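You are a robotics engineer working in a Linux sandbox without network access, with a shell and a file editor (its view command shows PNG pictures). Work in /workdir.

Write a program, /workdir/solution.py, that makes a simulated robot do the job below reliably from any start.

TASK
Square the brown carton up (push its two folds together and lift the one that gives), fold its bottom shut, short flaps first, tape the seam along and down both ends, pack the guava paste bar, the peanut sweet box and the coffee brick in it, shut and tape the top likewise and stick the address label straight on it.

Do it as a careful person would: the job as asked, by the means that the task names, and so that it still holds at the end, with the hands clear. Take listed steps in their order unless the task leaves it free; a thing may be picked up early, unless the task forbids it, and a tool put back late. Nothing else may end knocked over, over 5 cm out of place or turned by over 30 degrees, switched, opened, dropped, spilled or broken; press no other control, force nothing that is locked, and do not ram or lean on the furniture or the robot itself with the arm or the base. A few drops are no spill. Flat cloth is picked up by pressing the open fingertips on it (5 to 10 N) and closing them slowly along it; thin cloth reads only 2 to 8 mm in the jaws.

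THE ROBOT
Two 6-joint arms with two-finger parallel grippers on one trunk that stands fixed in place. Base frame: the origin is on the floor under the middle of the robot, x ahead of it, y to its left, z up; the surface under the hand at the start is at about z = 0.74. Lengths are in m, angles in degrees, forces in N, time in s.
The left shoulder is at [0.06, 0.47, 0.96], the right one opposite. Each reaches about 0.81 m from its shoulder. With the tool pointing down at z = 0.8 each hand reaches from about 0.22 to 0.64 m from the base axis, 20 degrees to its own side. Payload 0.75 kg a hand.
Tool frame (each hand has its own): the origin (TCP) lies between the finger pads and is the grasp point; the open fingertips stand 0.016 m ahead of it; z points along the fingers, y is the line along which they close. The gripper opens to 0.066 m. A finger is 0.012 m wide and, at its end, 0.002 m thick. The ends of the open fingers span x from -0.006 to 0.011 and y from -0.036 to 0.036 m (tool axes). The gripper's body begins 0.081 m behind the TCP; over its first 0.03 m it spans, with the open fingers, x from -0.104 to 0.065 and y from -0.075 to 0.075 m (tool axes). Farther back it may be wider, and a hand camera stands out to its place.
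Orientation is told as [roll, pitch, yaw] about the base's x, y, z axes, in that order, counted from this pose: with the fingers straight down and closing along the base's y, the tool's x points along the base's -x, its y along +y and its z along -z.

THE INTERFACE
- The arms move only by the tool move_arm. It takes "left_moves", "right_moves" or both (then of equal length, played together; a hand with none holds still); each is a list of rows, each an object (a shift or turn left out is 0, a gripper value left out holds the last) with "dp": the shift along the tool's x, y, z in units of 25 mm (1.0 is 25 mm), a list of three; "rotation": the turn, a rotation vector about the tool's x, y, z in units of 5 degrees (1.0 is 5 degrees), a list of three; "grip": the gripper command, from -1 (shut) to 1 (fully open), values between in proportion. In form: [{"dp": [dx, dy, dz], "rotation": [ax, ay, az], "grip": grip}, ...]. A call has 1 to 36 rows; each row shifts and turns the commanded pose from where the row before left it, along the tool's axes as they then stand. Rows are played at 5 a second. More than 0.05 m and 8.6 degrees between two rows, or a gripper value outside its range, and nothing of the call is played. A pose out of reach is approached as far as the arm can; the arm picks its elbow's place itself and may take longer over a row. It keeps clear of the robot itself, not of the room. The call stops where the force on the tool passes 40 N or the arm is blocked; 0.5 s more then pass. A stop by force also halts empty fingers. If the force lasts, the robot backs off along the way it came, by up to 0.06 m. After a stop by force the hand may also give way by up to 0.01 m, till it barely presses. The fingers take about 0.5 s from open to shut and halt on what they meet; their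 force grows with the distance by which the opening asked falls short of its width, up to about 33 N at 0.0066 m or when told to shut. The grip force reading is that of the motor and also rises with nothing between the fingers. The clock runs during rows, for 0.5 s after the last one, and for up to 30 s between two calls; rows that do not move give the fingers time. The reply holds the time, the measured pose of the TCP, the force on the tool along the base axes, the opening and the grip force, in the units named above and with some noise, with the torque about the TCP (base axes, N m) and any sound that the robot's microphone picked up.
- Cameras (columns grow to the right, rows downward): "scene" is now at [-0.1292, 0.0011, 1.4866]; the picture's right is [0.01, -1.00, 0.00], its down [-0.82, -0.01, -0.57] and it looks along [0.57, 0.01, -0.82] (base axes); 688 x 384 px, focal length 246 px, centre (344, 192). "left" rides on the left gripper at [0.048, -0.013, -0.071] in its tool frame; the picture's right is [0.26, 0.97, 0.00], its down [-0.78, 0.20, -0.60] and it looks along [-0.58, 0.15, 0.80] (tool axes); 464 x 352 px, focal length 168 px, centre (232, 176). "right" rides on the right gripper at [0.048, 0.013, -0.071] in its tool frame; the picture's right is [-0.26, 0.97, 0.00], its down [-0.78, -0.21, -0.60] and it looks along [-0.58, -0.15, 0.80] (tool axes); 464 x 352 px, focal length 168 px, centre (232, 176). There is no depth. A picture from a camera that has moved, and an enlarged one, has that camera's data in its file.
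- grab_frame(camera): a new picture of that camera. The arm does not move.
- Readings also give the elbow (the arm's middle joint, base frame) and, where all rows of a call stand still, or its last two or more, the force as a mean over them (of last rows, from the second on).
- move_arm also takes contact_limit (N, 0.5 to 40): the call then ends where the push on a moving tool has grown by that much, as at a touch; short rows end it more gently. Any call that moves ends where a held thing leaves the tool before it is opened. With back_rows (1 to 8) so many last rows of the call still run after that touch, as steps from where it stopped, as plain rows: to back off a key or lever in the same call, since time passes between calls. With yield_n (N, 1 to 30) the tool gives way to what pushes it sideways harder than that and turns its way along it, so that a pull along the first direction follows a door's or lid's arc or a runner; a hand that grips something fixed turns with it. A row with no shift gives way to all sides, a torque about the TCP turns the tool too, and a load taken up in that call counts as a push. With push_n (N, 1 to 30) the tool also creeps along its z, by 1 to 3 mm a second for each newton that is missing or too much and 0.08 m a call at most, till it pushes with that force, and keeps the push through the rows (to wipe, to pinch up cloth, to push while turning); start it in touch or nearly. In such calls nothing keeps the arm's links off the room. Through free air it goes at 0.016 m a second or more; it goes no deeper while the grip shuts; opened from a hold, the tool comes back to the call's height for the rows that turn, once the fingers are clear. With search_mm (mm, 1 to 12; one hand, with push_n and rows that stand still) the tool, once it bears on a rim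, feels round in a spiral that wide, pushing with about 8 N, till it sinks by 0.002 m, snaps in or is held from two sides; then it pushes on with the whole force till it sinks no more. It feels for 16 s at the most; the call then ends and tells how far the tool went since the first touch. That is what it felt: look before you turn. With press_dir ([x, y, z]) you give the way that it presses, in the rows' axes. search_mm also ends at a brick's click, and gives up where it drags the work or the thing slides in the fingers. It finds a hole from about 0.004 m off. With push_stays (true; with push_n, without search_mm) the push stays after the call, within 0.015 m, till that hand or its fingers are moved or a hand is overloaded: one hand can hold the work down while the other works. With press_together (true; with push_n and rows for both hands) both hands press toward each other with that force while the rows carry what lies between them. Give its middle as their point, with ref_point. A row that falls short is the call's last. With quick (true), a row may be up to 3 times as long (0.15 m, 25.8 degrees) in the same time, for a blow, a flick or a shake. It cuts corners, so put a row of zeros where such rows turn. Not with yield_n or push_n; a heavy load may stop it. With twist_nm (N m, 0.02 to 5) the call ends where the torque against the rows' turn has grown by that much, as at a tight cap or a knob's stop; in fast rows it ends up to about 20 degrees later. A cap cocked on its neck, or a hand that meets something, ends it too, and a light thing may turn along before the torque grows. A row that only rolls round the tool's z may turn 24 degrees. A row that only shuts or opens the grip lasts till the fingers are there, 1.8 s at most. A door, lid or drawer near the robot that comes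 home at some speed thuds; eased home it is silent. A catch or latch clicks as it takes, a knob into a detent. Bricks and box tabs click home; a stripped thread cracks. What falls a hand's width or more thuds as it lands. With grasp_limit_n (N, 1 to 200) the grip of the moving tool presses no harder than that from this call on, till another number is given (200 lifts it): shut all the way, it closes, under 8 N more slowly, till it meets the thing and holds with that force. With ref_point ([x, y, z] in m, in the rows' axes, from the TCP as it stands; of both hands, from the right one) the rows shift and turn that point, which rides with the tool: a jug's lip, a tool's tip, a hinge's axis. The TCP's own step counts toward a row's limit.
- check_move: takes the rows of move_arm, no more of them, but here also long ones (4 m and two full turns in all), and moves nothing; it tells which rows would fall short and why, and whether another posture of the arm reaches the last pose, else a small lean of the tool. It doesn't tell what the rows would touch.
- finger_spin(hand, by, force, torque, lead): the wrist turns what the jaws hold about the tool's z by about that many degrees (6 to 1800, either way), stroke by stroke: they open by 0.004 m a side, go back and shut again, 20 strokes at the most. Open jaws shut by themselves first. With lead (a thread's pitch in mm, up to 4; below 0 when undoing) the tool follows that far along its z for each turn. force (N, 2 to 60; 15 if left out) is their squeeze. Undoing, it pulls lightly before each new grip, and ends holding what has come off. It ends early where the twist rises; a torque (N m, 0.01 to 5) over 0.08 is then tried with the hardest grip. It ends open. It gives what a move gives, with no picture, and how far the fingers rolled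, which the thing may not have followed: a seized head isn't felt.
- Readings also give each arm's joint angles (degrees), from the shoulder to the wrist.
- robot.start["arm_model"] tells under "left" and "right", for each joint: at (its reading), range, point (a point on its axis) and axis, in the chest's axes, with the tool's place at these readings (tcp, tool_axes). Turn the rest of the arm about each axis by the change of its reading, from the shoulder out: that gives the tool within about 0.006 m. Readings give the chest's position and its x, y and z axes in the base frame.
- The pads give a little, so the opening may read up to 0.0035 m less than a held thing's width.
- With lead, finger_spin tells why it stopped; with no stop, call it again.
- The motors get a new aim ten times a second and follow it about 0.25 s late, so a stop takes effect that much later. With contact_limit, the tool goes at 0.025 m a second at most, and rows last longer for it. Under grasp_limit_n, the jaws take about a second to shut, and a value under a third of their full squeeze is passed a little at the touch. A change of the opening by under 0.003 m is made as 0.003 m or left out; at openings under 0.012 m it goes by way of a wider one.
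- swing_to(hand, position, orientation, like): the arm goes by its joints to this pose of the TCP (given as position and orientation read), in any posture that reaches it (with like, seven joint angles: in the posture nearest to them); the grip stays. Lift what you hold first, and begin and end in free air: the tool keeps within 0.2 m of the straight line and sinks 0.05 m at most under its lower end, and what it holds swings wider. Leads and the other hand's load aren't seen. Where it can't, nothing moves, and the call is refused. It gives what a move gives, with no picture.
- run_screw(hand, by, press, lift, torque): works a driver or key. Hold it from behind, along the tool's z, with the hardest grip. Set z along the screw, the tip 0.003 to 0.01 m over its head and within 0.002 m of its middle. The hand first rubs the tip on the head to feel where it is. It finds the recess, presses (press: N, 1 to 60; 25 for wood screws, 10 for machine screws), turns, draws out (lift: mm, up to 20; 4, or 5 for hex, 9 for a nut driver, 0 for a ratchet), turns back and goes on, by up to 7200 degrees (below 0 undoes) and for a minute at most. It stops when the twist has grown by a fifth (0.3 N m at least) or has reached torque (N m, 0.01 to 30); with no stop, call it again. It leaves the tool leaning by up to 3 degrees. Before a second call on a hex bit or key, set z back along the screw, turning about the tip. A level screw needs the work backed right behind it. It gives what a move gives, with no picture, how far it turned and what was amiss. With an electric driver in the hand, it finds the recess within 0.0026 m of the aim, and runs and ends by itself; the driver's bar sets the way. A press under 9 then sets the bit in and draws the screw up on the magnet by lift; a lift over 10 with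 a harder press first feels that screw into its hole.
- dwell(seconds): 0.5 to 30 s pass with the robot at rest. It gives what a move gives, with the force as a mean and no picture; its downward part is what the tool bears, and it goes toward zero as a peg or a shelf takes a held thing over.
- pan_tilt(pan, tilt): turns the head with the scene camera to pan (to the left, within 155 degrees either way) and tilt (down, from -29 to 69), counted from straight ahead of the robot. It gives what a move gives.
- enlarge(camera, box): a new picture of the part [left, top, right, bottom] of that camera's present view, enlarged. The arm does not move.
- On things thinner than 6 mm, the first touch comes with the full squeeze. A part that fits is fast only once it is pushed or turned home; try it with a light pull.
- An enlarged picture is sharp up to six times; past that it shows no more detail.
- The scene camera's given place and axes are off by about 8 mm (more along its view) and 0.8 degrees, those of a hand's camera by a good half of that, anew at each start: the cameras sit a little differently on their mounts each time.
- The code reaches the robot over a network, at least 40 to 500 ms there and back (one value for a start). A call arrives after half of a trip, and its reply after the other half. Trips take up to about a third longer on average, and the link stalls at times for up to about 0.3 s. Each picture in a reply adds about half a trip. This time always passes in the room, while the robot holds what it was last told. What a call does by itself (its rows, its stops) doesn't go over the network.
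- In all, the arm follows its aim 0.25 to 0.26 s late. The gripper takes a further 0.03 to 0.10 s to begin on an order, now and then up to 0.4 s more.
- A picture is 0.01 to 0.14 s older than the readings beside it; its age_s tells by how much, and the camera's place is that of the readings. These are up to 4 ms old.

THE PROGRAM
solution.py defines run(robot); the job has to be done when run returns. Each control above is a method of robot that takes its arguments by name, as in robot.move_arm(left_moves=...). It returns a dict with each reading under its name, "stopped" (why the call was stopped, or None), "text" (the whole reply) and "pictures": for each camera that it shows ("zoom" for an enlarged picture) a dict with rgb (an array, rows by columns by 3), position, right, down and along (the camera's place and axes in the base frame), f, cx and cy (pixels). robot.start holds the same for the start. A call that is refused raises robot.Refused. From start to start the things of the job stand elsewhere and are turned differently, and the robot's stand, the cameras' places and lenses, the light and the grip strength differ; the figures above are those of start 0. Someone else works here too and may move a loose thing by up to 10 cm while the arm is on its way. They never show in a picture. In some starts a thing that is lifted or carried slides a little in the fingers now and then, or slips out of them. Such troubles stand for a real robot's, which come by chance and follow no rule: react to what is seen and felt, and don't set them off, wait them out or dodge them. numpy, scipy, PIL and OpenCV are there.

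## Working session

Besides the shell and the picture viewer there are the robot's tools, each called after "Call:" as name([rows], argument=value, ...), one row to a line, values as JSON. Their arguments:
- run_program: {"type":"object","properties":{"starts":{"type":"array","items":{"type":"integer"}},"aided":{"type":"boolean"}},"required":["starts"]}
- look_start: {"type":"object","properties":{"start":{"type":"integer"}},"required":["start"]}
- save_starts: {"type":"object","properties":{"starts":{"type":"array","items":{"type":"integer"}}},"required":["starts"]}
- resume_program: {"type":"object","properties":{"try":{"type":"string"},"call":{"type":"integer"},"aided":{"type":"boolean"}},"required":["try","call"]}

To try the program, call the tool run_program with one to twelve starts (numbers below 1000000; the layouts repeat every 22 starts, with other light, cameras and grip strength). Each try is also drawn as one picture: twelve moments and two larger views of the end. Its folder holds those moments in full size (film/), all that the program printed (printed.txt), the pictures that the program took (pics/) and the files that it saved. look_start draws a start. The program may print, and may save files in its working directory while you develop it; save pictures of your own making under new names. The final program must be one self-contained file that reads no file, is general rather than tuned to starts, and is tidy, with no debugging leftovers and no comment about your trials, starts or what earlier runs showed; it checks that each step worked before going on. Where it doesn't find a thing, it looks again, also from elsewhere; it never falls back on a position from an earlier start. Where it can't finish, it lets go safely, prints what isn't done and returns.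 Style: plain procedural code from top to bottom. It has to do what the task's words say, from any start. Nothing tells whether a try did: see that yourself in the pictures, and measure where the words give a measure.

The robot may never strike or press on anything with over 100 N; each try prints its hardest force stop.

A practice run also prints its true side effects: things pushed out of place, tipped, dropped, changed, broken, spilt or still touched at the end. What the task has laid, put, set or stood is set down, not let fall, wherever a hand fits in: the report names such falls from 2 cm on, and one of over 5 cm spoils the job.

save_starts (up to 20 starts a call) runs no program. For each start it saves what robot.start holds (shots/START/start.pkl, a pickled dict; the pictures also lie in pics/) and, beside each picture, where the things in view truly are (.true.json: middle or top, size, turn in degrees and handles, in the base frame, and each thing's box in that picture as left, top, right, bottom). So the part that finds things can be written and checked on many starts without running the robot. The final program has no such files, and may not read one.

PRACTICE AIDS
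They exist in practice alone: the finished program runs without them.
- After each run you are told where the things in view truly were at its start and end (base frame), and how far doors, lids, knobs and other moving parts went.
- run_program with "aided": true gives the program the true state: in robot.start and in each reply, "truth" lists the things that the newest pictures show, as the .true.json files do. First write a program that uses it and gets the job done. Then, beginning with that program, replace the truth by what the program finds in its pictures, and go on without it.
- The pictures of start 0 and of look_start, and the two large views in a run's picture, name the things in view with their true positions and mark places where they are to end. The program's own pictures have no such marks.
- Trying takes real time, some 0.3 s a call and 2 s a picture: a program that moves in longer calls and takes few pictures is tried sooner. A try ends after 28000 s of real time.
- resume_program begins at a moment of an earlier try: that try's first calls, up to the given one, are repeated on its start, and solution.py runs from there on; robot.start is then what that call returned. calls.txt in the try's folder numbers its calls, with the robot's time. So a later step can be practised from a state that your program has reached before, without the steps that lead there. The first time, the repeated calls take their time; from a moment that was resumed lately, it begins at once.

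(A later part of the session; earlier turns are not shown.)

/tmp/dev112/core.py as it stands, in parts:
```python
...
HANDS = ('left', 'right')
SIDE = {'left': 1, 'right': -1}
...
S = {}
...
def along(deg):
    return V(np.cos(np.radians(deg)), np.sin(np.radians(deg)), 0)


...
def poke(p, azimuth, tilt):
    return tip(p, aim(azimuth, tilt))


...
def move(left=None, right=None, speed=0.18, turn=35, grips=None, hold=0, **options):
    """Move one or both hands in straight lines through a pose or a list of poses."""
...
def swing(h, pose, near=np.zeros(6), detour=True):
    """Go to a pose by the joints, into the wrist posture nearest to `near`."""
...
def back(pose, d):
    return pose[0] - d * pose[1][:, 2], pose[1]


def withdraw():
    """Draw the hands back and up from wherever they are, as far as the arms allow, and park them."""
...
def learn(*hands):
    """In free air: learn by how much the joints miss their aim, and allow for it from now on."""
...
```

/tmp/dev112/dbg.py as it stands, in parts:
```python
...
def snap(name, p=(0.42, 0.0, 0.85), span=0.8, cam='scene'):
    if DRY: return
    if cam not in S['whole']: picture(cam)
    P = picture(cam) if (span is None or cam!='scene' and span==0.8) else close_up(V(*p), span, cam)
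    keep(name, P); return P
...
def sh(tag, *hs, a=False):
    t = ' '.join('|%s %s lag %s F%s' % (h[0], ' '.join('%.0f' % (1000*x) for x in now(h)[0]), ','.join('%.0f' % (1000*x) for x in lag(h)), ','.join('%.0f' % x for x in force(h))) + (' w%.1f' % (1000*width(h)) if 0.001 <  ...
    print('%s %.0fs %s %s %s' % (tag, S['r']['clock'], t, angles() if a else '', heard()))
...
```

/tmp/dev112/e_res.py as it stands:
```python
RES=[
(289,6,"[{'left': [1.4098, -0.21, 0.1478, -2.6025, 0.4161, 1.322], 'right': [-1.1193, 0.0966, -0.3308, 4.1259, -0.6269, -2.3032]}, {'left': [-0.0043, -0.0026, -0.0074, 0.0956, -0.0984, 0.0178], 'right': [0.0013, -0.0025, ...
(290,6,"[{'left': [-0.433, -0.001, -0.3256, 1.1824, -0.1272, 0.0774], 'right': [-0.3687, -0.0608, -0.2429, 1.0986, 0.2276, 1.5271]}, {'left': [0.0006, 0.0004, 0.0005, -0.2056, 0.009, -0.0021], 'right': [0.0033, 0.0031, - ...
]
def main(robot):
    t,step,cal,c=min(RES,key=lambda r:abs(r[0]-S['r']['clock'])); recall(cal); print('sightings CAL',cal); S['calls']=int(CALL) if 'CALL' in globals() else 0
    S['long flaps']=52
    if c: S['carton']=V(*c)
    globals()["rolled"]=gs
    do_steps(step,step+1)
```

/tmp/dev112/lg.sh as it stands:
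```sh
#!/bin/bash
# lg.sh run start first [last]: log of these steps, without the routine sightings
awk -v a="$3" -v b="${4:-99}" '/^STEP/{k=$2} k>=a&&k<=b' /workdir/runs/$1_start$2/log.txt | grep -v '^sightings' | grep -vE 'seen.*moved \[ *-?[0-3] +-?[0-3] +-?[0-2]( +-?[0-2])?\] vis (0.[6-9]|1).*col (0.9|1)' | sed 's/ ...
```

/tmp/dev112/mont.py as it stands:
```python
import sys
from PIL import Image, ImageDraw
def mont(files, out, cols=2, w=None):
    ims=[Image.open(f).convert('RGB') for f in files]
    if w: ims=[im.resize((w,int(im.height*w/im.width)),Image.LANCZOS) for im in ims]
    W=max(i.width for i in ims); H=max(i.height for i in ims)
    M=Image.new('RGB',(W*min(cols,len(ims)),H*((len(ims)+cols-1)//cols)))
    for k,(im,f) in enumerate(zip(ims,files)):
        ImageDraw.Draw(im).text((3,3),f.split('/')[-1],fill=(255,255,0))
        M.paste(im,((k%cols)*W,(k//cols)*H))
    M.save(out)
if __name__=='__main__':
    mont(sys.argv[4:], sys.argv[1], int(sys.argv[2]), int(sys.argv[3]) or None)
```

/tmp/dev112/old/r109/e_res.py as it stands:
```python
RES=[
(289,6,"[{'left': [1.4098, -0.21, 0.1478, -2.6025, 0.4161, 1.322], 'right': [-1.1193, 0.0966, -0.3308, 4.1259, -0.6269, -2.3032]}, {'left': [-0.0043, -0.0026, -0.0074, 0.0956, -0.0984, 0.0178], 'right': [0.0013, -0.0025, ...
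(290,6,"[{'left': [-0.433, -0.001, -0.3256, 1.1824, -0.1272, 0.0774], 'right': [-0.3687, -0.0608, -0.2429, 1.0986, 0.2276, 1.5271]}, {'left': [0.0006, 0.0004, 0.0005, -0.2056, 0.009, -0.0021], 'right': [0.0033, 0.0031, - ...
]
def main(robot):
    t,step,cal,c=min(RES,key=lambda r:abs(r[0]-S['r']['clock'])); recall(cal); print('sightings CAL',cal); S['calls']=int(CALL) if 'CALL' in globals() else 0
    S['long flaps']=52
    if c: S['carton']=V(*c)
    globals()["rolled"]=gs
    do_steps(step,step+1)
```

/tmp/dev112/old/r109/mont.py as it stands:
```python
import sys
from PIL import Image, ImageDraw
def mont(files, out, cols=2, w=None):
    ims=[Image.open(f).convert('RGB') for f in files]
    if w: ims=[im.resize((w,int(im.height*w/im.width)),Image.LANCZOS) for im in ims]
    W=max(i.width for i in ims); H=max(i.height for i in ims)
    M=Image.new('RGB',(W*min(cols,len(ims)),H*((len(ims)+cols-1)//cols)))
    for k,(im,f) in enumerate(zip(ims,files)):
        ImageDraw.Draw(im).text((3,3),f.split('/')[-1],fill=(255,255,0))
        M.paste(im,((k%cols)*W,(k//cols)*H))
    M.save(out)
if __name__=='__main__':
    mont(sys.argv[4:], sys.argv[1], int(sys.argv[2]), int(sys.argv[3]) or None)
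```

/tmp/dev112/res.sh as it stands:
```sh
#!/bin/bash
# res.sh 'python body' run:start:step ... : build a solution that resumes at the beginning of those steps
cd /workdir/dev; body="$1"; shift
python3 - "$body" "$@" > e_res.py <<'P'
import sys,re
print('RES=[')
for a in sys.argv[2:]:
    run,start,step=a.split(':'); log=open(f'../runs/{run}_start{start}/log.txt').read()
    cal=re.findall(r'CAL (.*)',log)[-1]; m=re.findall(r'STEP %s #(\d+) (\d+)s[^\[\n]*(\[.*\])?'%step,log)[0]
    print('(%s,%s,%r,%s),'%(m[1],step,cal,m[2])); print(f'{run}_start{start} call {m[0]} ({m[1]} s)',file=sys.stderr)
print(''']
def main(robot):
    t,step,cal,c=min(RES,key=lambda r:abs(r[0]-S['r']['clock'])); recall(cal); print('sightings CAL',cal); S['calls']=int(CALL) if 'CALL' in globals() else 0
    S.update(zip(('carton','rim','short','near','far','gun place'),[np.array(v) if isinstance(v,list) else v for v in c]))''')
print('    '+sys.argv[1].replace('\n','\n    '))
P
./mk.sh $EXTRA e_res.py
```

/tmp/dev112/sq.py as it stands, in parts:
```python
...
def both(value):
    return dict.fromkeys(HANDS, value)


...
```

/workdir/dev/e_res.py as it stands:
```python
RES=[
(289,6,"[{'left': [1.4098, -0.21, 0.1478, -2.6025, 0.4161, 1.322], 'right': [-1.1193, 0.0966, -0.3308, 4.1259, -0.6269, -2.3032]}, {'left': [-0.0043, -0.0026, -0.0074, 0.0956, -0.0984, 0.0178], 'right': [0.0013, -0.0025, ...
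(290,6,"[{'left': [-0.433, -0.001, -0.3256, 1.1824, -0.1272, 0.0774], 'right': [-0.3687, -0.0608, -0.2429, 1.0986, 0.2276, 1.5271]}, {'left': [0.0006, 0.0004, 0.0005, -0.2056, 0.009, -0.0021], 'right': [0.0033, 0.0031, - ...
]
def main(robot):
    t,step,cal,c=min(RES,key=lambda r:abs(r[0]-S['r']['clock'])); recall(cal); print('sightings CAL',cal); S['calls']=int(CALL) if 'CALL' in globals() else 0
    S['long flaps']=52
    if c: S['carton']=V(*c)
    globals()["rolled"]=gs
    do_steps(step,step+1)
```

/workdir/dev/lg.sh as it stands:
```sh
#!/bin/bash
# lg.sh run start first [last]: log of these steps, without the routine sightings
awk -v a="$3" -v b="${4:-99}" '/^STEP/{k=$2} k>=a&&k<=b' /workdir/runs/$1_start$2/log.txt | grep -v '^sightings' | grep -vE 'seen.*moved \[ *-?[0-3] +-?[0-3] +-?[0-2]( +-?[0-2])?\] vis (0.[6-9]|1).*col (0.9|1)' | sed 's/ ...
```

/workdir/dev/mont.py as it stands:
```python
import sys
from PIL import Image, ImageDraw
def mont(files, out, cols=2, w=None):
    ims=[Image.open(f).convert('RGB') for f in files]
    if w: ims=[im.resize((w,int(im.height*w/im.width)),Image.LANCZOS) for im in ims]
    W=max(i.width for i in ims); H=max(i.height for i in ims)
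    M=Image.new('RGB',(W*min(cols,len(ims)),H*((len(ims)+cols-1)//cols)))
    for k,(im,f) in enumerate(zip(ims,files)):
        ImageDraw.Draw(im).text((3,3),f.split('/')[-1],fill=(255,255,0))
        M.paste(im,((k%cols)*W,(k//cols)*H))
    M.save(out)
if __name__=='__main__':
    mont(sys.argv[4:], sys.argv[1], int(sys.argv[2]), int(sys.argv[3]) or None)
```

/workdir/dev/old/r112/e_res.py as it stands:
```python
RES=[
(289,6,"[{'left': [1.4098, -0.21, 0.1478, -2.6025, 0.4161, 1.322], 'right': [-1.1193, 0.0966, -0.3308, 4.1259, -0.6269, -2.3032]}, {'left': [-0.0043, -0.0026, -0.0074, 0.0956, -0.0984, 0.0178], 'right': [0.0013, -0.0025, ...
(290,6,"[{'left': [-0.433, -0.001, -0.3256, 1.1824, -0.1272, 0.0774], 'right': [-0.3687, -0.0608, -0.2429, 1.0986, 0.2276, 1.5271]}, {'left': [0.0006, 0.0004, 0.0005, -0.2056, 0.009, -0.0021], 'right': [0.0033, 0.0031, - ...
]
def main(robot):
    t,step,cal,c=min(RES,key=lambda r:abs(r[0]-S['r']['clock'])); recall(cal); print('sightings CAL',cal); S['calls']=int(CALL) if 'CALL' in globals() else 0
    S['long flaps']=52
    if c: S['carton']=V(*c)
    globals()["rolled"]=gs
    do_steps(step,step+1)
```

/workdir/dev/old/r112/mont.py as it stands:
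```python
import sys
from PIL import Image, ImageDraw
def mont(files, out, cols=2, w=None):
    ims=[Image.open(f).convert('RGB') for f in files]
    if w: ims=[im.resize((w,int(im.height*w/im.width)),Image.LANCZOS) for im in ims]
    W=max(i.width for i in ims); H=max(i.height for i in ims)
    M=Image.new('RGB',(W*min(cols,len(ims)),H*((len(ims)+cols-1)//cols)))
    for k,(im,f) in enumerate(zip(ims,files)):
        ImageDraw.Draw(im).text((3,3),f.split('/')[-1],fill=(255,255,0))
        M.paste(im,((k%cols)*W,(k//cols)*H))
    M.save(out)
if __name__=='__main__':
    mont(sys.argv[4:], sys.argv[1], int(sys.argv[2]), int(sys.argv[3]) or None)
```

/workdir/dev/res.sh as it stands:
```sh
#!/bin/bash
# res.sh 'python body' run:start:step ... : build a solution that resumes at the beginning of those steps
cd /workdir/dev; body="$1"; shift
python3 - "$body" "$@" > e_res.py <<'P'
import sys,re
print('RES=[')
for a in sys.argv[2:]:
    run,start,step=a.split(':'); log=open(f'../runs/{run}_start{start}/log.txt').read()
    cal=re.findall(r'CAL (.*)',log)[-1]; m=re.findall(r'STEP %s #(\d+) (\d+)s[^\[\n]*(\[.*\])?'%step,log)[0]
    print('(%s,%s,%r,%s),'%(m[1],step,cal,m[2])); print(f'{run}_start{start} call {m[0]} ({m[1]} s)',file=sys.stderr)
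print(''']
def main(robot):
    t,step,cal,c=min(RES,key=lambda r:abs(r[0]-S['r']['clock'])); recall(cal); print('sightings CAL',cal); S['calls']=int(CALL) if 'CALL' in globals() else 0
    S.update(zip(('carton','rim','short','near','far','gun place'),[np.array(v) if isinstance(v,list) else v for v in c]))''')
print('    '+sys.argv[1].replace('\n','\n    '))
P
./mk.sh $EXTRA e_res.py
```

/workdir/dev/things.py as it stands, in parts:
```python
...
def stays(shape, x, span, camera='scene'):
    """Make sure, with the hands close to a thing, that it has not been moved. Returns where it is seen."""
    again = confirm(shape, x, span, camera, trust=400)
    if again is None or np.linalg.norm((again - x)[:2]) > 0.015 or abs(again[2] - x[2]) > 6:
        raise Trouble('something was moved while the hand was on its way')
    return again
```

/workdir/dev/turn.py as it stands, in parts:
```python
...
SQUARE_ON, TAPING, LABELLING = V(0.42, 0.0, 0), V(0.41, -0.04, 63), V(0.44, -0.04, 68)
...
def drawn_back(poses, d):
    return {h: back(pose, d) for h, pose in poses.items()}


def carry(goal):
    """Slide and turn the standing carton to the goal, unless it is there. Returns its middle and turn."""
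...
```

```bash
cd /workdir/runs; for d in 10[1-9]_* 11*; do [ -f $d/log.txt ] && echo "$d $(grep -E '^short' $d/log.txt | sed -E 's/\|.*\|r [^a-z]*lag [^ ]* F[^ ]*//; s/in\[.*//' | tr '\n' ' ')"; done | grep short | cut -c1-220
```

```text
101_start3 short 186s  lbf=141 rbf=140 lw=89  shorts 189s  lbf=84 rbf=84 lw=89  
101_start5 short 153s  lbf=141 rbf=140 lw=88  shorts 156s  lbf=87 rbf=84 lw=88  
102_start5 short 152s  lbf=140 rbf=140  shorts 155s  lbf=83 rbf=84  
102_start7 short 196s  lbf=140 rbf=136  shorts 200s  lbf=84 rbf=73  
102_start8 short 161s  lbf=141 rbf=140  shorts 164s  lbf=84 rbf=84  
110_start3 short 185s  lbf=141 rbf=141  shorts 188s  lbf=84 rbf=84  
110_start5 short 154s  lbf=140 rbf=141 lw=91  shorts 157s  lbf=83 rbf=84  short 478s  ltf=128 rtf=129  shorts 481s  ltf=76 rtf=76  
110_start8 short 192s  lbf=141 rbf=141  shorts 195s  lbf=84 rbf=84  
112_start0 short 175s  lbf=141 rbf=140  shorts 178s  lbf=84 rbf=83  short 551s  ltf=128 rtf=128  shorts 553s  ltf=76 rtf=76  
112_start1 short 201s  lbf=142 rbf=141  shorts 204s  lbf=84 rbf=84  short 614s  ltf=128 rtf=130  shorts 617s  ltf=76 rtf=77  
112_start2 short 178s  lbf=141 rbf=140 lw=88  shorts 180s  lbf=87 rbf=83 lw=88  short 617s  ltf=128 rtf=128  shorts 620s  ltf=76 rtf=76  
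112_start4 short 187s  lbf=141 rbf=140  shorts 190s  lbf=84 rbf=84  short 532s  ltf=128 rtf=130 br[513, -3, 792] -92.0  shorts 534s  ltf=76 rtf=77 br[513, -3, 792] -92.0  
112_start6 short 166s  lbf=139 rbf=141  shorts 168s  lbf=83 rbf=84  
112_start7 short 195s  lbf=140 rbf=140  shorts 198s  lbf=84 rbf=79  
113_start10 short 198s  lbf=140 rbf=141 lw=88  shorts 201s  lbf=87 rbf=86 lw=88  
113_start11 short 190s  lbf=140 rbf=141 lw=91  shorts 192s  lbf=84 rbf=84 lw=91  
113_start12 short 233s  lbf=141 rbf=140  shorts 236s  lbf=84 rbf=84  
113_start6 short 167s  lbf=140 rbf=141 lw=88  shorts 169s  lbf=87 rbf=87 lw=88  
113_start7 short 198s  lbf=140 rbf=140  shorts 202s  lbf=83 rbf=79  short 694s  ltf=130 rtf=128 br[515, 0, 792] -91.0  shorts 697s  ltf=77 rtf=76 br[515, 0, 792] -91.0  
113_start9 short 169s  lbf=141 rbf=141  shorts 172s  lbf=84 rbf=84  short 543s  ltf=128 rtf=129  shorts 545s  ltf=76 rtf=76  
```

```bash
cd /workdir/dev; for s in 11 7; do echo "== 113 $s"; W=210 ./lg.sh 113 $s 3 3 | head -30; done; echo "== 112 0 top"; W=210 ./lg.sh 112 0 9 10 | head -30
```

```text
== 113 11
STEP 3 #123 198s folding the bottom long flaps [[0.4240372397111405, 0.005603437234959412, -0.08636371747016211], 0.187, 80, 0, 0]
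pinch 211s |l 334 101 937 lag 1,-1,0 F-1,1,7 w2.7 |r 339 -88 936 lag 0,1,1 F-0,-0,6 w2.7 lbf=99 rbf=96 in[422, 6, 921] -89.0 
leant 215s |l 348 101 941 lag -4,-0,-8 F-6,4,12 w2.5 |r 353 -88 939 lag -4,1,-6 F-6,-2,10 w2.5 fbf=53 lbf=108 rbf=109 in[422, 5, 922] -89.0 
started 228s fbf=27 lbf=86 rbf=84 in[434, 20, 921] -90.0 
 seen brown5 scene [437 23 1] moved [13 14 0] vis 0.99 col 0.99 spilt 0.10
carried 251s |l 339 80 831 lag 2,0,-0 F-1,0,3 |r 471 -159 826 lag 3,-1,6 F5,2,-3 lbf=86 rbf=83 in[406, -40, 921] -29.0 
fold12 f4 272s |l 450 40 1012 lag 0,2,-4 F-8,8,-1 |r 387 -101 1002 lag -0,-1,-0 F-7,-6,1 bbf=7 fbf=31 lbf=86 rbf=84 in[403, -44, 921] -28.0 
fold22 f4 274s |l 450 34 1009 lag -6,-3,-4 F-6,9,0 |r 389 -95 998 lag 0,0,1 F-7,-7,2 bbf=9 fbf=39 lbf=87 rbf=85 in[402, -46, 922] -28.0 
fold30 f5 275s |l 448 25 1009 lag -8,-3,-7 F3,4,3 |r 393 -90 994 lag -0,0,0 F-7,-7,1 bbf=13 fbf=47 lbf=88 rbf=86 in[400, -49, 922] -28.0 
fold38 f8 276s |l 442 17 1000 lag -6,-2,-4 F4,5,5 |r 395 -87 989 lag -0,1,2 F-7,-9,2 bbf=15 fbf=58 lbf=88 rbf=87 ftf=5 in[396, -56, 924] -28.0 
fold48 f10 278s |l 413 -7 984 lag 19,13,4 F-1,4,2 |r 397 -79 983 lag 0,-2,1 F-6,-5,2 bbf=3 fbf=53 lbf=88 rbf=87 ftf=6 in[375, -96, 935] -28.0 
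fold60 f7 280s |l 418 -6 971 lag 11,6,4 F-0,2,3 |r 399 -75 977 lag -0,-3,-3 F-3,-2,5 bbf=3 fbf=57 lbf=89 rbf=87 ftf=9 lw=88 in[375, -97, 933] -28.0 
fold75 f4 281s |l 422 -7 955 lag 5,3,2 F0,-0,3 |r 400 -71 963 lag 0,-2,-6 F2,1,8 bbf=3 fbf=70 rbf=88 ftf=11 lw=88 in[371, -103, 933] -28.0 
fold90 288s |l 424 -0 930 lag 2,-4,11 F-1,1,3 |r 398 -75 936 lag 3,1,5 F-0,-1,7 bbf=3 rbf=98 ftf=10 lw=88 in[363, -119, 935] -28.0 
longs 300s fbf=47 in[399, -56, 921] -29.0 
== 113 7
STEP 3 #123 208s folding the bottom long flaps [[0.4251185900634269, 0.0032099713693298716, 0.2474941616413929], 0.187, 80, 0, 0]
pinch 222s |l 336 98 936 lag 1,0,1 F-1,1,7 w2.5 |r 337 -89 933 lag 1,-1,4 F0,-0,6 w2.5 lbf=95 rbf=101 in[430, 7, 921] -89.0 
leant 226s |l 350 97 940 lag -3,1,-7 F-7,3,12 w2.5 |r 353 -90 940 lag -5,-0,-7 F-3,-2,11 w2.2 fbf=52 lbf=109 rbf=107 lw=89 in[428, 7, 922] -89.0 
started 239s fbf=23 lbf=89 rbf=81 in[461, 113, 949] -94.0 
 seen brown5 scene [ 490 203 -119] moved [ 65 199 -120] vis 0.99 col 0.98 spilt 0.52
 !reach left [0.6845 0.2666 0.8953] [ -9. 71. 16. -36. 125. 124.]
 seen brown5 scene [ 489 207 -115] moved [-1 4 5] vis 0.60 col 0.51 spilt 0.37
TROUBLE #148 253s something was moved while the hand was on its way | fold_long:1024 carry:903 stays:694
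at 253s |l 535 276 874 lag 131,-21,0 F-4,1,6 |r 276 182 897 lag 23,-17,-33 F-7,-11,19 
 !reach left [0.6845 0.2666 0.8953] [ -9. 71. 16. -36. 125. 124.]
 !reach left [0.6901 0.283 0.9445] [ -8. 67. 16. -37. 128. 123.]
[('left hand out of reach, approached as far as the arm can', 'row 3 (row 3: joint 5 at its end (1 is at the shoulder); short by 0.025 m and 0.0 degrees)')]
 stop: left hand out of reach, approached as far as the arm can
 seen brown5 scene [ 381 -109 -66] moved [-108 -312 54] vis 0.95 col 0.99 spilt 0.15
carried 281s |l 338 123 835 lag -1,-1,-2 F6,-3,-4 |r 475 -126 829 lag -2,2,2 F-2,-2,2 lbf=83 rbf=85 in[427, -2, 921] -98.0 
 seen brown5 scene [424 -3 -8] moved [19 -3 -8] vis 0.99 col 0.98 spilt 0.09
carried 305s |l 337 121 834 lag 0,1,-1 F5,-4,-3 |r 475 -124 832 lag -1,-0,-1 F1,-1,2 lbf=83 rbf=85 in[423, -1, 921] -95.0 
 seen brown5 scene [420 -2 -4] moved [15 -2 -4] vis 0.99 col 0.98 spilt 0.11
carried 332s |l 341 80 832 lag -1,0,-2 F5,-5,-4 |r 476 -160 832 lag -2,1,1 F-4,-2,1 lbf=83 rbf=85 in[417, -38, 921] -28.0 
 seen brown5 scene [415 -41 62] moved [ 5 -1 -1] vis 0.95 col 0.98 spilt 0.06
fold12 f4 354s |l 454 36 1009 lag -1,2,-1 F-7,9,0 |r 388 -105 1003 lag -0,2,-1 F-7,-7,2 bbf=7 fbf=27 lbf=84 rbf=85 in[415, -41, 921] -27.0 
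fold22 f4 355s |l 452 29 1009 lag -4,-1,-3 F-1,6,2 |r 391 -99 997 lag 0,2,1 F-7,-7,0 bbf=10 fbf=37 lbf=86 rbf=87 in[413, -44, 922] -27.0 
fold30 f5 357s |l 452 24 1006 lag -9,-5,-4 F-0,9,2 |r 394 -93 993 lag -0,1,2 F-7,-8,1 bbf=14 fbf=43 lbf=86 rbf=87 in[413, -44, 921] -27.0 
fold38 f8 358s |l 443 12 999 lag -4,-1,-3 F0,7,3 |r 397 -90 989 lag 0,2,1 F-7,-8,2 bbf=25 fbf=49 lbf=87 rbf=88 ftf=3 in[412, -45, 921] -27.0 
fold48 f9 360s |l 437 3 992 lag -2,1,-4 F5,2,9 |r 399 -85 983 lag -0,2,1 F-7,-7,3 bbf=37 fbf=55 lbf=87 rbf=88 ftf=3 in[413, -44, 921] -27.0 
fold60 f10 361s |l 430 -6 979 lag 1,3,-4 F4,1,8 |r 401 -80 976 lag -1,0,-1 F-6,-6,4 bbf=54 fbf=63 lbf=88 rbf=88 ftf=3 in[413, -44, 921] -27.0 
fold75 f11 363s |l 423 -12 959 lag 6,5,-1 F6,-4,8 |r 403 -77 958 lag 0,1,-1 F2,1,7 bbf=75 fbf=78 ftf=4 in[412, -46, 921] -27.0 
fold90 371s |l 428 -10 944 lag 2,3,-3 F-4,3,11 |r 403 -76 944 lag 0,0,-3 F1,-0,14 ftf=3 in[413, -44, 921] -27.0 
longs 382s in[414, -42, 921] -27.0 
== 112 0 top
STEP 9 #346 531s folding the top short flaps [[0.4232295146410443, -0.00024359169027274928, -0.19475102796739527], 0.1025, 0, 0, 0, [0.4510855956967671, -0.2794107068481442, 1.3986443169144687]]
short 551s |l 421 82 828 lag 2,11,-7 F-1,-7,8 |r 422 -83 828 lag 1,-11,-8 F-1,8,8 ltf=128 rtf=128 in[418, 4, 748] -90.0 
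shorts 553s ltf=76 rtf=76 in[418, 4, 748] -90.0 
STEP 10 #363 562s folding the top long flaps [[0.423136320232688, 4.42836212712562e-05, 0.009952843311044152], 0.1025, 77, 0, 0, [0.4510855956967671, -0.2794107068481442, 1.3986443169144687]]
pinch 574s |l 337 93 852 lag -1,1,0 F1,0,4 w2.6 |r 337 -93 854 lag -1,-1,-2 F-1,-2,7 w2.6 ltf=94 rtf=88 in[420, 4, 748] -90.0 
leant 578s |l 355 93 857 lag -9,1,-8 F-5,3,15 w2.4 |r 354 -93 856 lag -8,-1,-7 F-0,0,12 w2.4 btf=51 ltf=110 rtf=102 in[419, 3, 749] -90.0 
started 591s btf=26 ltf=84 rtf=85 in[425, 2, 748] -90.0 
 seen brown5 scene [430 -2 0] moved [ 7 -2 0] vis 0.98 col 0.98 spilt 0.02
carried 616s |l 341 81 832 lag -1,-1,-1 F-2,11,7 |r 475 -160 832 lag -1,0,1 F-0,-9,-0 btf=26 ltf=84 rtf=85 br[450, 38, 792] -30.0 
 seen brown5 scene [406 -38 64] moved [-4 2 1] vis 0.90 col 0.97 spilt 0.00
fold12 f4 635s |l 446 44 926 lag -3,-0,-2 F-6,9,2 |r 379 -99 918 lag 1,-2,-0 F-7,-6,2 btf=27 ftf=9 ltf=84 rtf=85 br[442, 43, 792] -28.0 
fold22 f4 637s |l 445 39 923 lag -8,-6,-2 F-3,10,3 |r 382 -93 914 lag 2,-2,-1 F-6,-5,4 btf=32 ftf=14 ltf=85 rtf=86 br[442, 43, 792] -28.0 
fold30 f7 638s |l 437 26 919 lag -4,-2,-2 F0,7,2 |r 385 -88 911 lag 2,-1,-1 F-6,-6,4 btf=38 ftf=25 ltf=86 rtf=86 br[442, 43, 792] -28.0 
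fold38 f8 639s |l 433 17 914 lag -4,-1,-2 F0,8,3 |r 387 -83 906 lag 2,-1,-0 F-6,-7,5 btf=44 ftf=34 ltf=87 rtf=87 br[442, 43, 792] -28.0 
fold48 f10 641s |l 428 9 907 lag -4,-1,-3 F-1,8,6 |r 390 -79 901 lag 2,-1,-1 F-6,-6,6 btf=51 ftf=44 ltf=87 rtf=88 br[442, 43, 792] -28.0 
fold60 f12 642s |l 423 -0 894 lag -2,2,-4 F1,5,6 |r 392 -74 893 lag 1,-3,-3 F-3,-4,8 btf=59 ftf=59 ltf=88 rtf=88 br[442, 43, 792] -28.0 
fold75 f13 644s |l 418 -6 875 lag 2,3,-1 F4,-0,8 |r 393 -70 874 lag 1,-2,-1 F-2,-2,7 btf=77 ftf=78 br[442, 43, 792] -28.0 
fold90 f14 645s |l 420 -2 861 lag -1,-1,-5 F-1,0,14 |r 394 -71 860 lag 1,-2,-3 F1,1,12 br[442, 43, 792] -28.0 
longs 663s br[442, 43, 792] -28.0 
```

```bash
cd /workdir/dev; cat > x2.py <<'E'
def fold_short_x():
    def hands(angle, lift=0.0):
        a = np.radians(angle)
        e, z = 0.122 - 0.048 * np.sin(a) + 0.005 * np.cos(a), rim - 0.003 + 0.048 * np.cos(a) + 0.005 * np.sin(a) + lift
        return {h: poke(m + SIDE[h] * e * t + z * Z, yaw - SIDE[h] * 90, np.interp(angle, (0, 90, 135), (55, 38, 29))) for h in HANDS}
    def way(*angles):
        return {h: [hands(a)[h] for a in angles] for h in HANDS}
    (m, yaw), rim = carry(SQUARE_ON), S['rim']
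    t = along(yaw + 90)
    for h, pose in hands(-40, 0.03).items():
        swing(h, back(pose, 0.08))
    move(**hands(-40, 0.03), grips=both(-1), grasp_limit_n=200)
    stays(standing, S['carton'], 0.8)
    move(**hands(-18), speed=0.05)
    learn(*HANDS)
    move(**way(0, 15, 30, 45), speed=0.06, push={h: -3 * SIDE[h] * t - 2 * Z for h in HANDS}); sh('45',*HANDS,a=True)
    move(**way(60, 75, 90, 105), speed=0.06, push=both(-5 * Z)); sh('105',*HANDS,a=True)
    move(**way(120, 138), speed=0.05, push={h: 4 * SIDE[h] * t - 5 * Z for h in HANDS}); sh('138',*HANDS,a=True)
    for k in range(3):
        move(**S['goal'], hold=5); sh('hold',*HANDS,a=True)
    snap('in',m+0.18*Z,0.45)
    for a in (120,100,80):
        move(**way(a), speed=0.08, push=both(0*Z)); sh('back%d'%a,*HANDS,a=True); snap('b%d'%a,m+0.18*Z,0.45)
    for k in range(3):
        move(**drawn_back(S['goal'], 0.025)); sh('shorts',a=True)
    withdraw()
E
EXTRA=x2.py ./res.sh 'fold_short_x()' 113:7:2
```

```text
113_start7 call 108 (173 s)
```

Call:
resume_program(try="113_start7", call=108, aided=true)

```text
start 7: the program ran to its end; ended at 215 s after 29 calls; force stops 0; side effects: none; picture: runs/114_start7/film.png
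truly, at the start (base frame, m): brown carton middle [0.45, 0.095, 0.742], turned -83.0 degrees; guava paste bar middle [0.316, 0.414, 0.759], turned 84.0 degrees; brown carton inside top [0.406, 0.09, 0.828], turned -83.0 degrees; peanut sweet box middle [0.42, 0.452, 0.759], turned 100.0 degrees; coffee brick middle [0.518, 0.393, 0.761], turned -95.0 degrees; address label middle [0.484, -0.43, 0.815], turned -83.0 degrees; brown carton back bottom flap middle [0.377, -0.085, 0.752], turned to 0.0 degrees (shut 90.0, open 0.0); brown carton back wall middle [0.47, -0.074, 0.752], turned to 178.0 degrees (shut 90.0, open 0.0); brown carton front bottom flap middle [0.357, 0.084, 0.742], turned to 0.0 degrees (shut 90.0, open 0.0); brown carton left bottom flap middle [0.357, 0.119, 0.749], turned to 0.0 degrees (shut 90.0, open 0.0); brown carton left wall middle [0.446, 0.13, 0.749], turned to 2.0 degrees (shut 90.0, open 0.0); brown carton back top flap middle [0.563, -0.063, 0.752], turned to 0.0 degrees (shut 90.0, open 0.0); brown carton front top flap middle [0.543, 0.106, 0.742], turned to 0.0 degrees (shut 90.0, open 0.0); brown carton left top flap middle [0.536, 0.14, 0.749], turned to 0.0 degrees (shut 90.0, open 0.0); red tape gun middle [0.496, -0.256, 0.769], turned -5.0 degrees; leaflet middle [0.742, 0.103, 0.873], turned -82.0 degrees
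truly, at the end (base frame, m): brown carton middle [0.338, 0.004, 0.876], turned -90.0 degrees; guava paste bar middle [0.316, 0.414, 0.759], turned 84.0 degrees; peanut sweet box middle [0.42, 0.452, 0.759], turned 100.0 degrees; coffee brick middle [0.518, 0.393, 0.761], turned -95.0 degrees; address label middle [0.484, -0.43, 0.815], turned -83.0 degrees; label feeder middle [0.51, -0.427, 0.777], turned -83.0 degrees; red tape gun middle [0.496, -0.256, 0.769], turned -5.0 degrees
truly, parts that move: brown carton back bottom flap turns from 90 (shut) to 0 (open) degrees: 0 at the start, 0 to 1 on the way, 1 at the end; brown carton back wall turns from 90 (shut) to 0 (open) degrees: 178 at the start, 45 to 178 on the way, 89.7 at the end; brown carton front bottom flap turns from 90 (shut) to 0 (open) degrees: 0 at the start, 0 to 2.9 on the way, 1 at the end; brown carton left bottom flap turns from 90 (shut) to 0 (open) degrees: 0 at the start, 0 to 139.9 on the way, 83.8 at the end; brown carton left wall turns from 90 (shut) to 0 (open) degrees: 2 at the start, 2 to 135 on the way, 90.3 at the end; brown carton back top flap turns from 90 (shut) to 0 (open) degrees: 0 at the start, -2.2 to 0.7 on the way, 0.1 at the end; brown carton front top flap turns from 90 (shut) to 0 (open) degrees: 0 at the start, 0 to 2.6 on the way, 0.5 at the end; brown carton left top flap turns from 90 (shut) to 0 (open) degrees: 0 at the start, 0 to 0 on the way, 0 at the end
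```

```bash
cd /workdir/dev; W=210 ./lg.sh 114 7 0 99; grep -v sight ../runs/114_start7/log.txt | cut -c1-200; ls ../runs/114_start7; python3 mont.py /tmp/m.png 2 1300 ../runs/114_start7/s0*.png
```

```text
45 190s |l 432 111 977 lag -8,-5,-4 F-6,10,3 |r 433 -107 976 lag -9,7,-4 F-5,-10,2 lbf=30 rbf=30 br[336, 4, 876] -90.0 
105 192s |l 430 86 939 lag -6,0,-10 F-2,4,5 |r 432 -81 941 lag -8,1,-12 F-7,-8,9 lbf=95 rbf=92 ftf=3 br[335, 4, 876] -90.0 
138 194s |l 425 95 911 lag -2,2,-6 F-2,-2,8 |r 435 -91 923 lag -11,0,-18 F1,5,6 lbf=140 rbf=127 in[426, 4, 921] -90.0 
hold 196s |l 425 94 911 lag -1,3,-5 F-2,-3,8 |r 427 -90 910 lag -3,-1,-5 F0,5,8 lbf=140 rbf=141 in[425, 4, 921] -90.0 
hold 198s |l 425 94 910 lag -1,3,-5 F-1,-2,8 |r 427 -90 910 lag -3,-1,-5 F0,5,8 lbf=140 rbf=141 in[425, 4, 921] -90.0 
hold 200s |l 424 94 910 lag -1,3,-5 F-2,-4,8 |r 427 -90 910 lag -3,-1,-5 F0,5,8 lbf=140 rbf=141 in[425, 4, 921] -90.0 
back120 202s |l 423 84 924 lag 1,5,-6 F-1,-2,-4 |r 424 -77 923 lag 0,-7,-5 F5,4,-2 lbf=116 rbf=116 br[338, 4, 876] -90.0 
back100 203s |l 424 84 937 lag 0,2,-3 F10,-8,-0 |r 425 -77 935 lag -1,-3,-2 F8,6,-1 lbf=99 rbf=101 br[338, 4, 876] -90.0 
back80 205s |l 424 85 952 lag -0,3,-2 F8,-7,-2 |r 426 -81 947 lag -2,-1,2 F8,6,-2 lbf=84 rbf=84 br[338, 4, 876] -90.0 
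shorts 207s lbf=84 rbf=84 br[338, 4, 876] -90.0 
shorts 208s lbf=84 rbf=84 br[338, 4, 876] -90.0 
shorts 209s lbf=84 rbf=84 br[338, 4, 876] -90.0 
   seen brown5 scene [424   3   0] moved [0 1 0] vis 0.99 col 0.99 spilt 0.09
   seen brown5 scene [424   3   0] moved [0 0 0] vis 0.99 col 0.99 spilt 0.10
45 190s |l 432 111 977 lag -8,-5,-4 F-6,10,3 |r 433 -107 976 lag -9,7,-4 F-5,-10,2 lbf=30 rbf=30 br[336, 4, 876] -90.0 
105 192s |l 430 86 939 lag -6,0,-10 F-2,4,5 |r 432 -81 941 lag -8,1,-12 F-7,-8,9 lbf=95 rbf=92 ftf=3 br[335, 4, 876] -90.0 
138 194s |l 425 95 911 lag -2,2,-6 F-2,-2,8 |r 435 -91 923 lag -11,0,-18 F1,5,6 lbf=140 rbf=127 in[426, 4, 921] -90.0 
hold 196s |l 425 94 911 lag -1,3,-5 F-2,-3,8 |r 427 -90 910 lag -3,-1,-5 F0,5,8 lbf=140 rbf=141 in[425, 4, 921] -90.0 
hold 198s |l 425 94 910 lag -1,3,-5 F-1,-2,8 |r 427 -90 910 lag -3,-1,-5 F0,5,8 lbf=140 rbf=141 in[425, 4, 921] -90.0 
hold 200s |l 424 94 910 lag -1,3,-5 F-2,-4,8 |r 427 -90 910 lag -3,-1,-5 F0,5,8 lbf=140 rbf=141 in[425, 4, 921] -90.0 
back120 202s |l 423 84 924 lag 1,5,-6 F-1,-2,-4 |r 424 -77 923 lag 0,-7,-5 F5,4,-2 lbf=116 rbf=116 br[338, 4, 876] -90.0 
back100 203s |l 424 84 937 lag 0,2,-3 F10,-8,-0 |r 425 -77 935 lag -1,-3,-2 F8,6,-1 lbf=99 rbf=101 br[338, 4, 876] -90.0 
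back80 205s |l 424 85 952 lag -0,3,-2 F8,-7,-2 |r 426 -81 947 lag -2,-1,2 F8,6,-2 lbf=84 rbf=84 br[338, 4, 876] -90.0 
shorts 207s  lbf=84 rbf=84 br[338, 4, 876] -90.0 
shorts 208s  lbf=84 rbf=84 br[338, 4, 876] -90.0 
shorts 209s  lbf=84 rbf=84 br[338, 4, 876] -90.0 
calls.txt
film
film.png
log.txt
pics
printed.txt
s01_in.json
s01_in.png
s02_b120.json
s02_b120.png
s03_b100.json
s03_b100.png
s04_b80.json
s04_b80.png
solution.py
```

View /tmp/m.png

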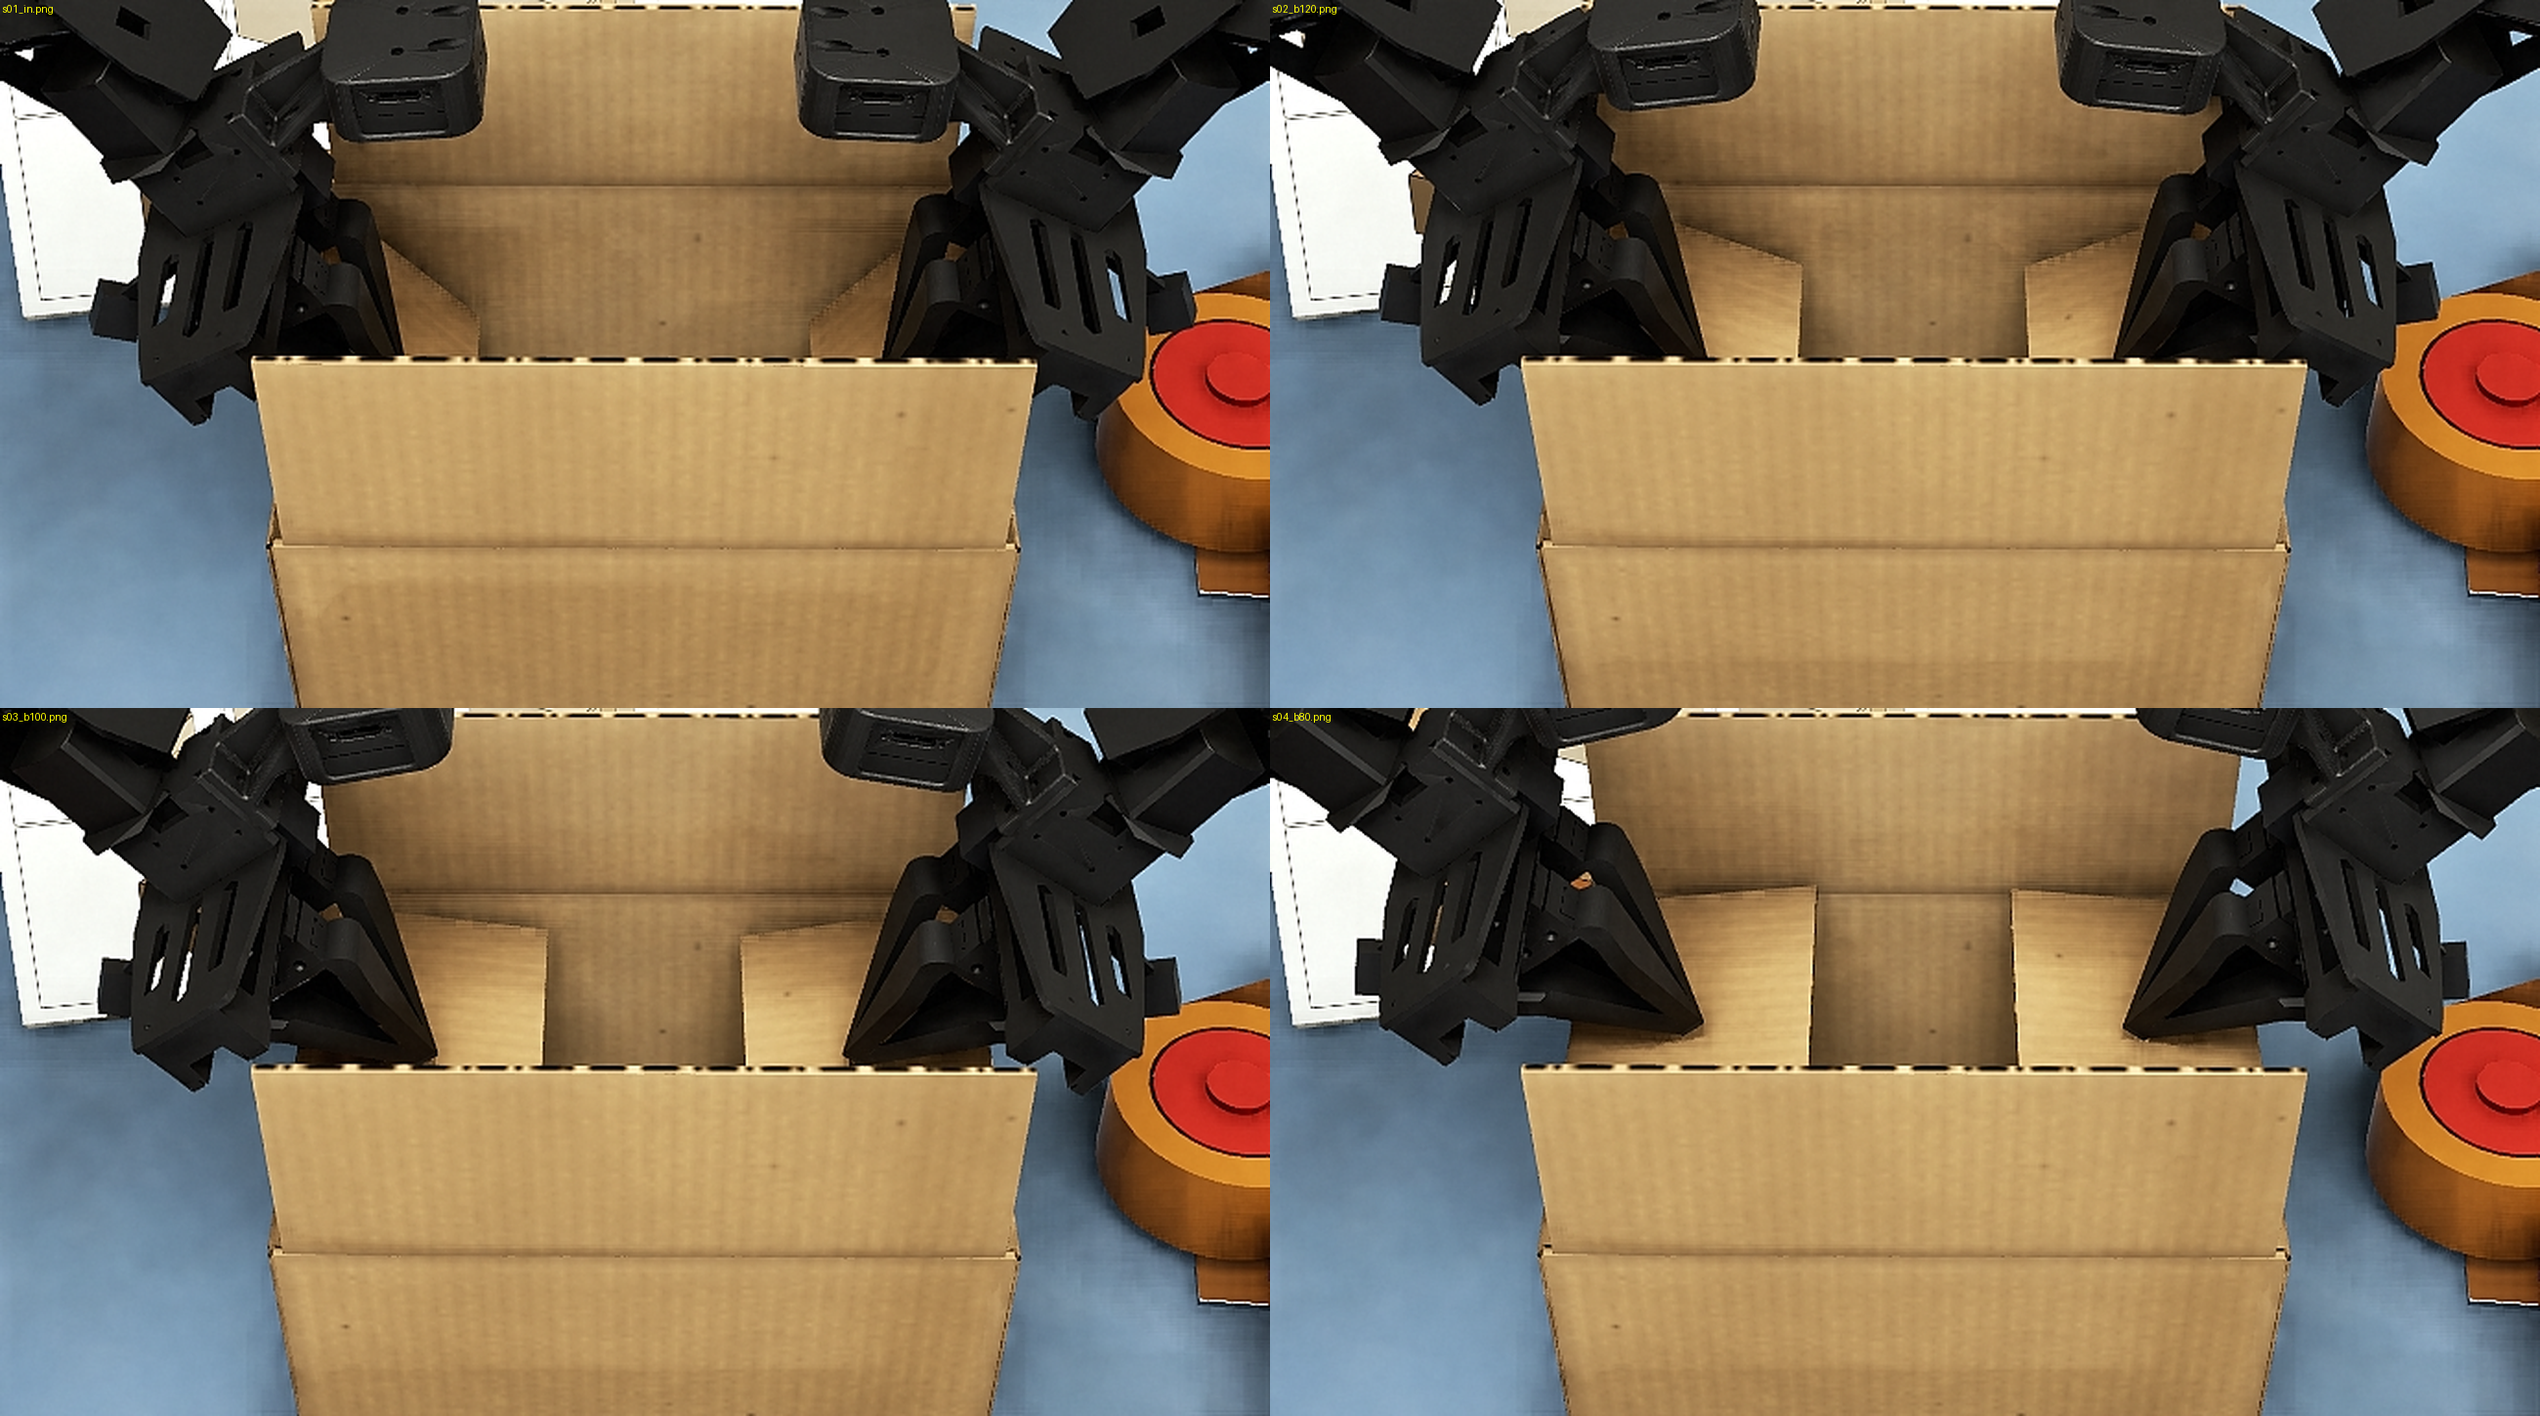

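```bash
cd /workdir/dev; sed -i "s/; sh('138',\*HANDS,a=True)/; sh('138',*HANDS,a=True); print(re.sub('truth.*','',S['r']['text'],flags=re.S)[:1800]); print(list(S['r'])); print(S['q'], S['cmd'], told('right'))/" x2.py; EXTRA=x2.py ./res.sh 'fold_short_x()' 113:7:2; tail -22 ../runs/114_start7/calls.txt | cut -c1-200
```

```text
116 185.8 s enlarge
117 187.4 s move_arm
118 189.9 s move_arm
119 192.3 s move_arm
120 193.9 s move_arm
121 196.0 s move_arm
122 198.0 s move_arm
123 200.1 s move_arm
124 200.4 s enlarge
125 201.8 s move_arm
126 202.1 s enlarge
127 203.4 s move_arm
128 203.7 s enlarge
129 205.1 s move_arm
130 205.4 s enlarge
131 206.6 s move_arm
132 207.7 s move_arm
133 208.7 s move_arm
134 209.9 s move_arm
135 211.8 s swing_to
136 213.1 s move_arm
137 215.0 s swing_to113_start7 call 108 (173 s)
```

Call:
resume_program(try="113_start7", call=108, aided=true)

```text
start 7: the program ran to its end; ended at 215 s after 29 calls; force stops 0; side effects: none; picture: runs/115_start7/film.png
truly, at the start (base frame, m): brown carton middle [0.45, 0.095, 0.742], turned -83.0 degrees; guava paste bar middle [0.316, 0.414, 0.759], turned 84.0 degrees; brown carton inside top [0.406, 0.09, 0.828], turned -83.0 degrees; peanut sweet box middle [0.42, 0.452, 0.759], turned 100.0 degrees; coffee brick middle [0.518, 0.393, 0.761], turned -95.0 degrees; address label middle [0.484, -0.43, 0.815], turned -83.0 degrees; brown carton back bottom flap middle [0.377, -0.085, 0.752], turned to 0.0 degrees (shut 90.0, open 0.0); brown carton back wall middle [0.47, -0.074, 0.752], turned to 178.0 degrees (shut 90.0, open 0.0); brown carton front bottom flap middle [0.357, 0.084, 0.742], turned to 0.0 degrees (shut 90.0, open 0.0); brown carton left bottom flap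 middle [0.357, 0.119, 0.749], turned to 0.0 degrees (shut 90.0, open 0.0); brown carton left wall middle [0.446, 0.13, 0.749], turned to 2.0 degrees (shut 90.0, open 0.0); brown carton back top flap middle [0.563, -0.063, 0.752], turned to 0.0 degrees (shut 90.0, open 0.0); brown carton front top flap middle [0.543, 0.106, 0.742], turned to 0.0 degrees (shut 90.0, open 0.0); brown carton left top flap middle [0.536, 0.14, 0.749], turned to 0.0 degrees (shut 90.0, open 0.0); red tape gun middle [0.496, -0.256, 0.769], turned -5.0 degrees; leaflet middle [0.742, 0.103, 0.873], turned -82.0 degrees
truly, at the end (base frame, m): brown carton middle [0.338, 0.005, 0.876], turned -90.0 degrees; guava paste bar middle [0.316, 0.414, 0.759], turned 84.0 degrees; peanut sweet box middle [0.42, 0.452, 0.759], turned 100.0 degrees; coffee brick middle [0.518, 0.393, 0.761], turned -95.0 degrees; address label middle [0.484, -0.43, 0.815], turned -83.0 degrees; label feeder middle [0.51, -0.427, 0.777], turned -83.0 degrees; red tape gun middle [0.496, -0.256, 0.769], turned -5.0 degrees
truly, parts that move: brown carton back bottom flap turns from 90 (shut) to 0 (open) degrees: 0 at the start, 0 to 1.4 on the way, 1.4 at the end; brown carton back wall turns from 90 (shut) to 0 (open) degrees: 178 at the start, 89.9 to 178 on the way, 90 at the end; brown carton front bottom flap turns from 90 (shut) to 0 (open) degrees: 0 at the start, 0 to 1 on the way, 1 at the end; brown carton left bottom flap turns from 90 (shut) to 0 (open) degrees: 0 at the start, 0 to 140.1 on the way, 83.9 at the end; brown carton left wall turns from 90 (shut) to 0 (open) degrees: 2 at the start, 2 to 90.1 on the way, 90 at the end; brown carton back top flap turns from 90 (shut) to 0 (open) degrees: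 0 at the start, -2.6 to 0.2 on the way, -0.2 at the end; brown carton front top flap turns from 90 (shut) to 0 (open) degrees: 0 at the start, 0 to 3.2 on the way, 1 at the end; brown carton left top flap turns from 90 (shut) to 0 (open) degrees: 0 at the start, 0 to 0 on the way, 0 at the end
```

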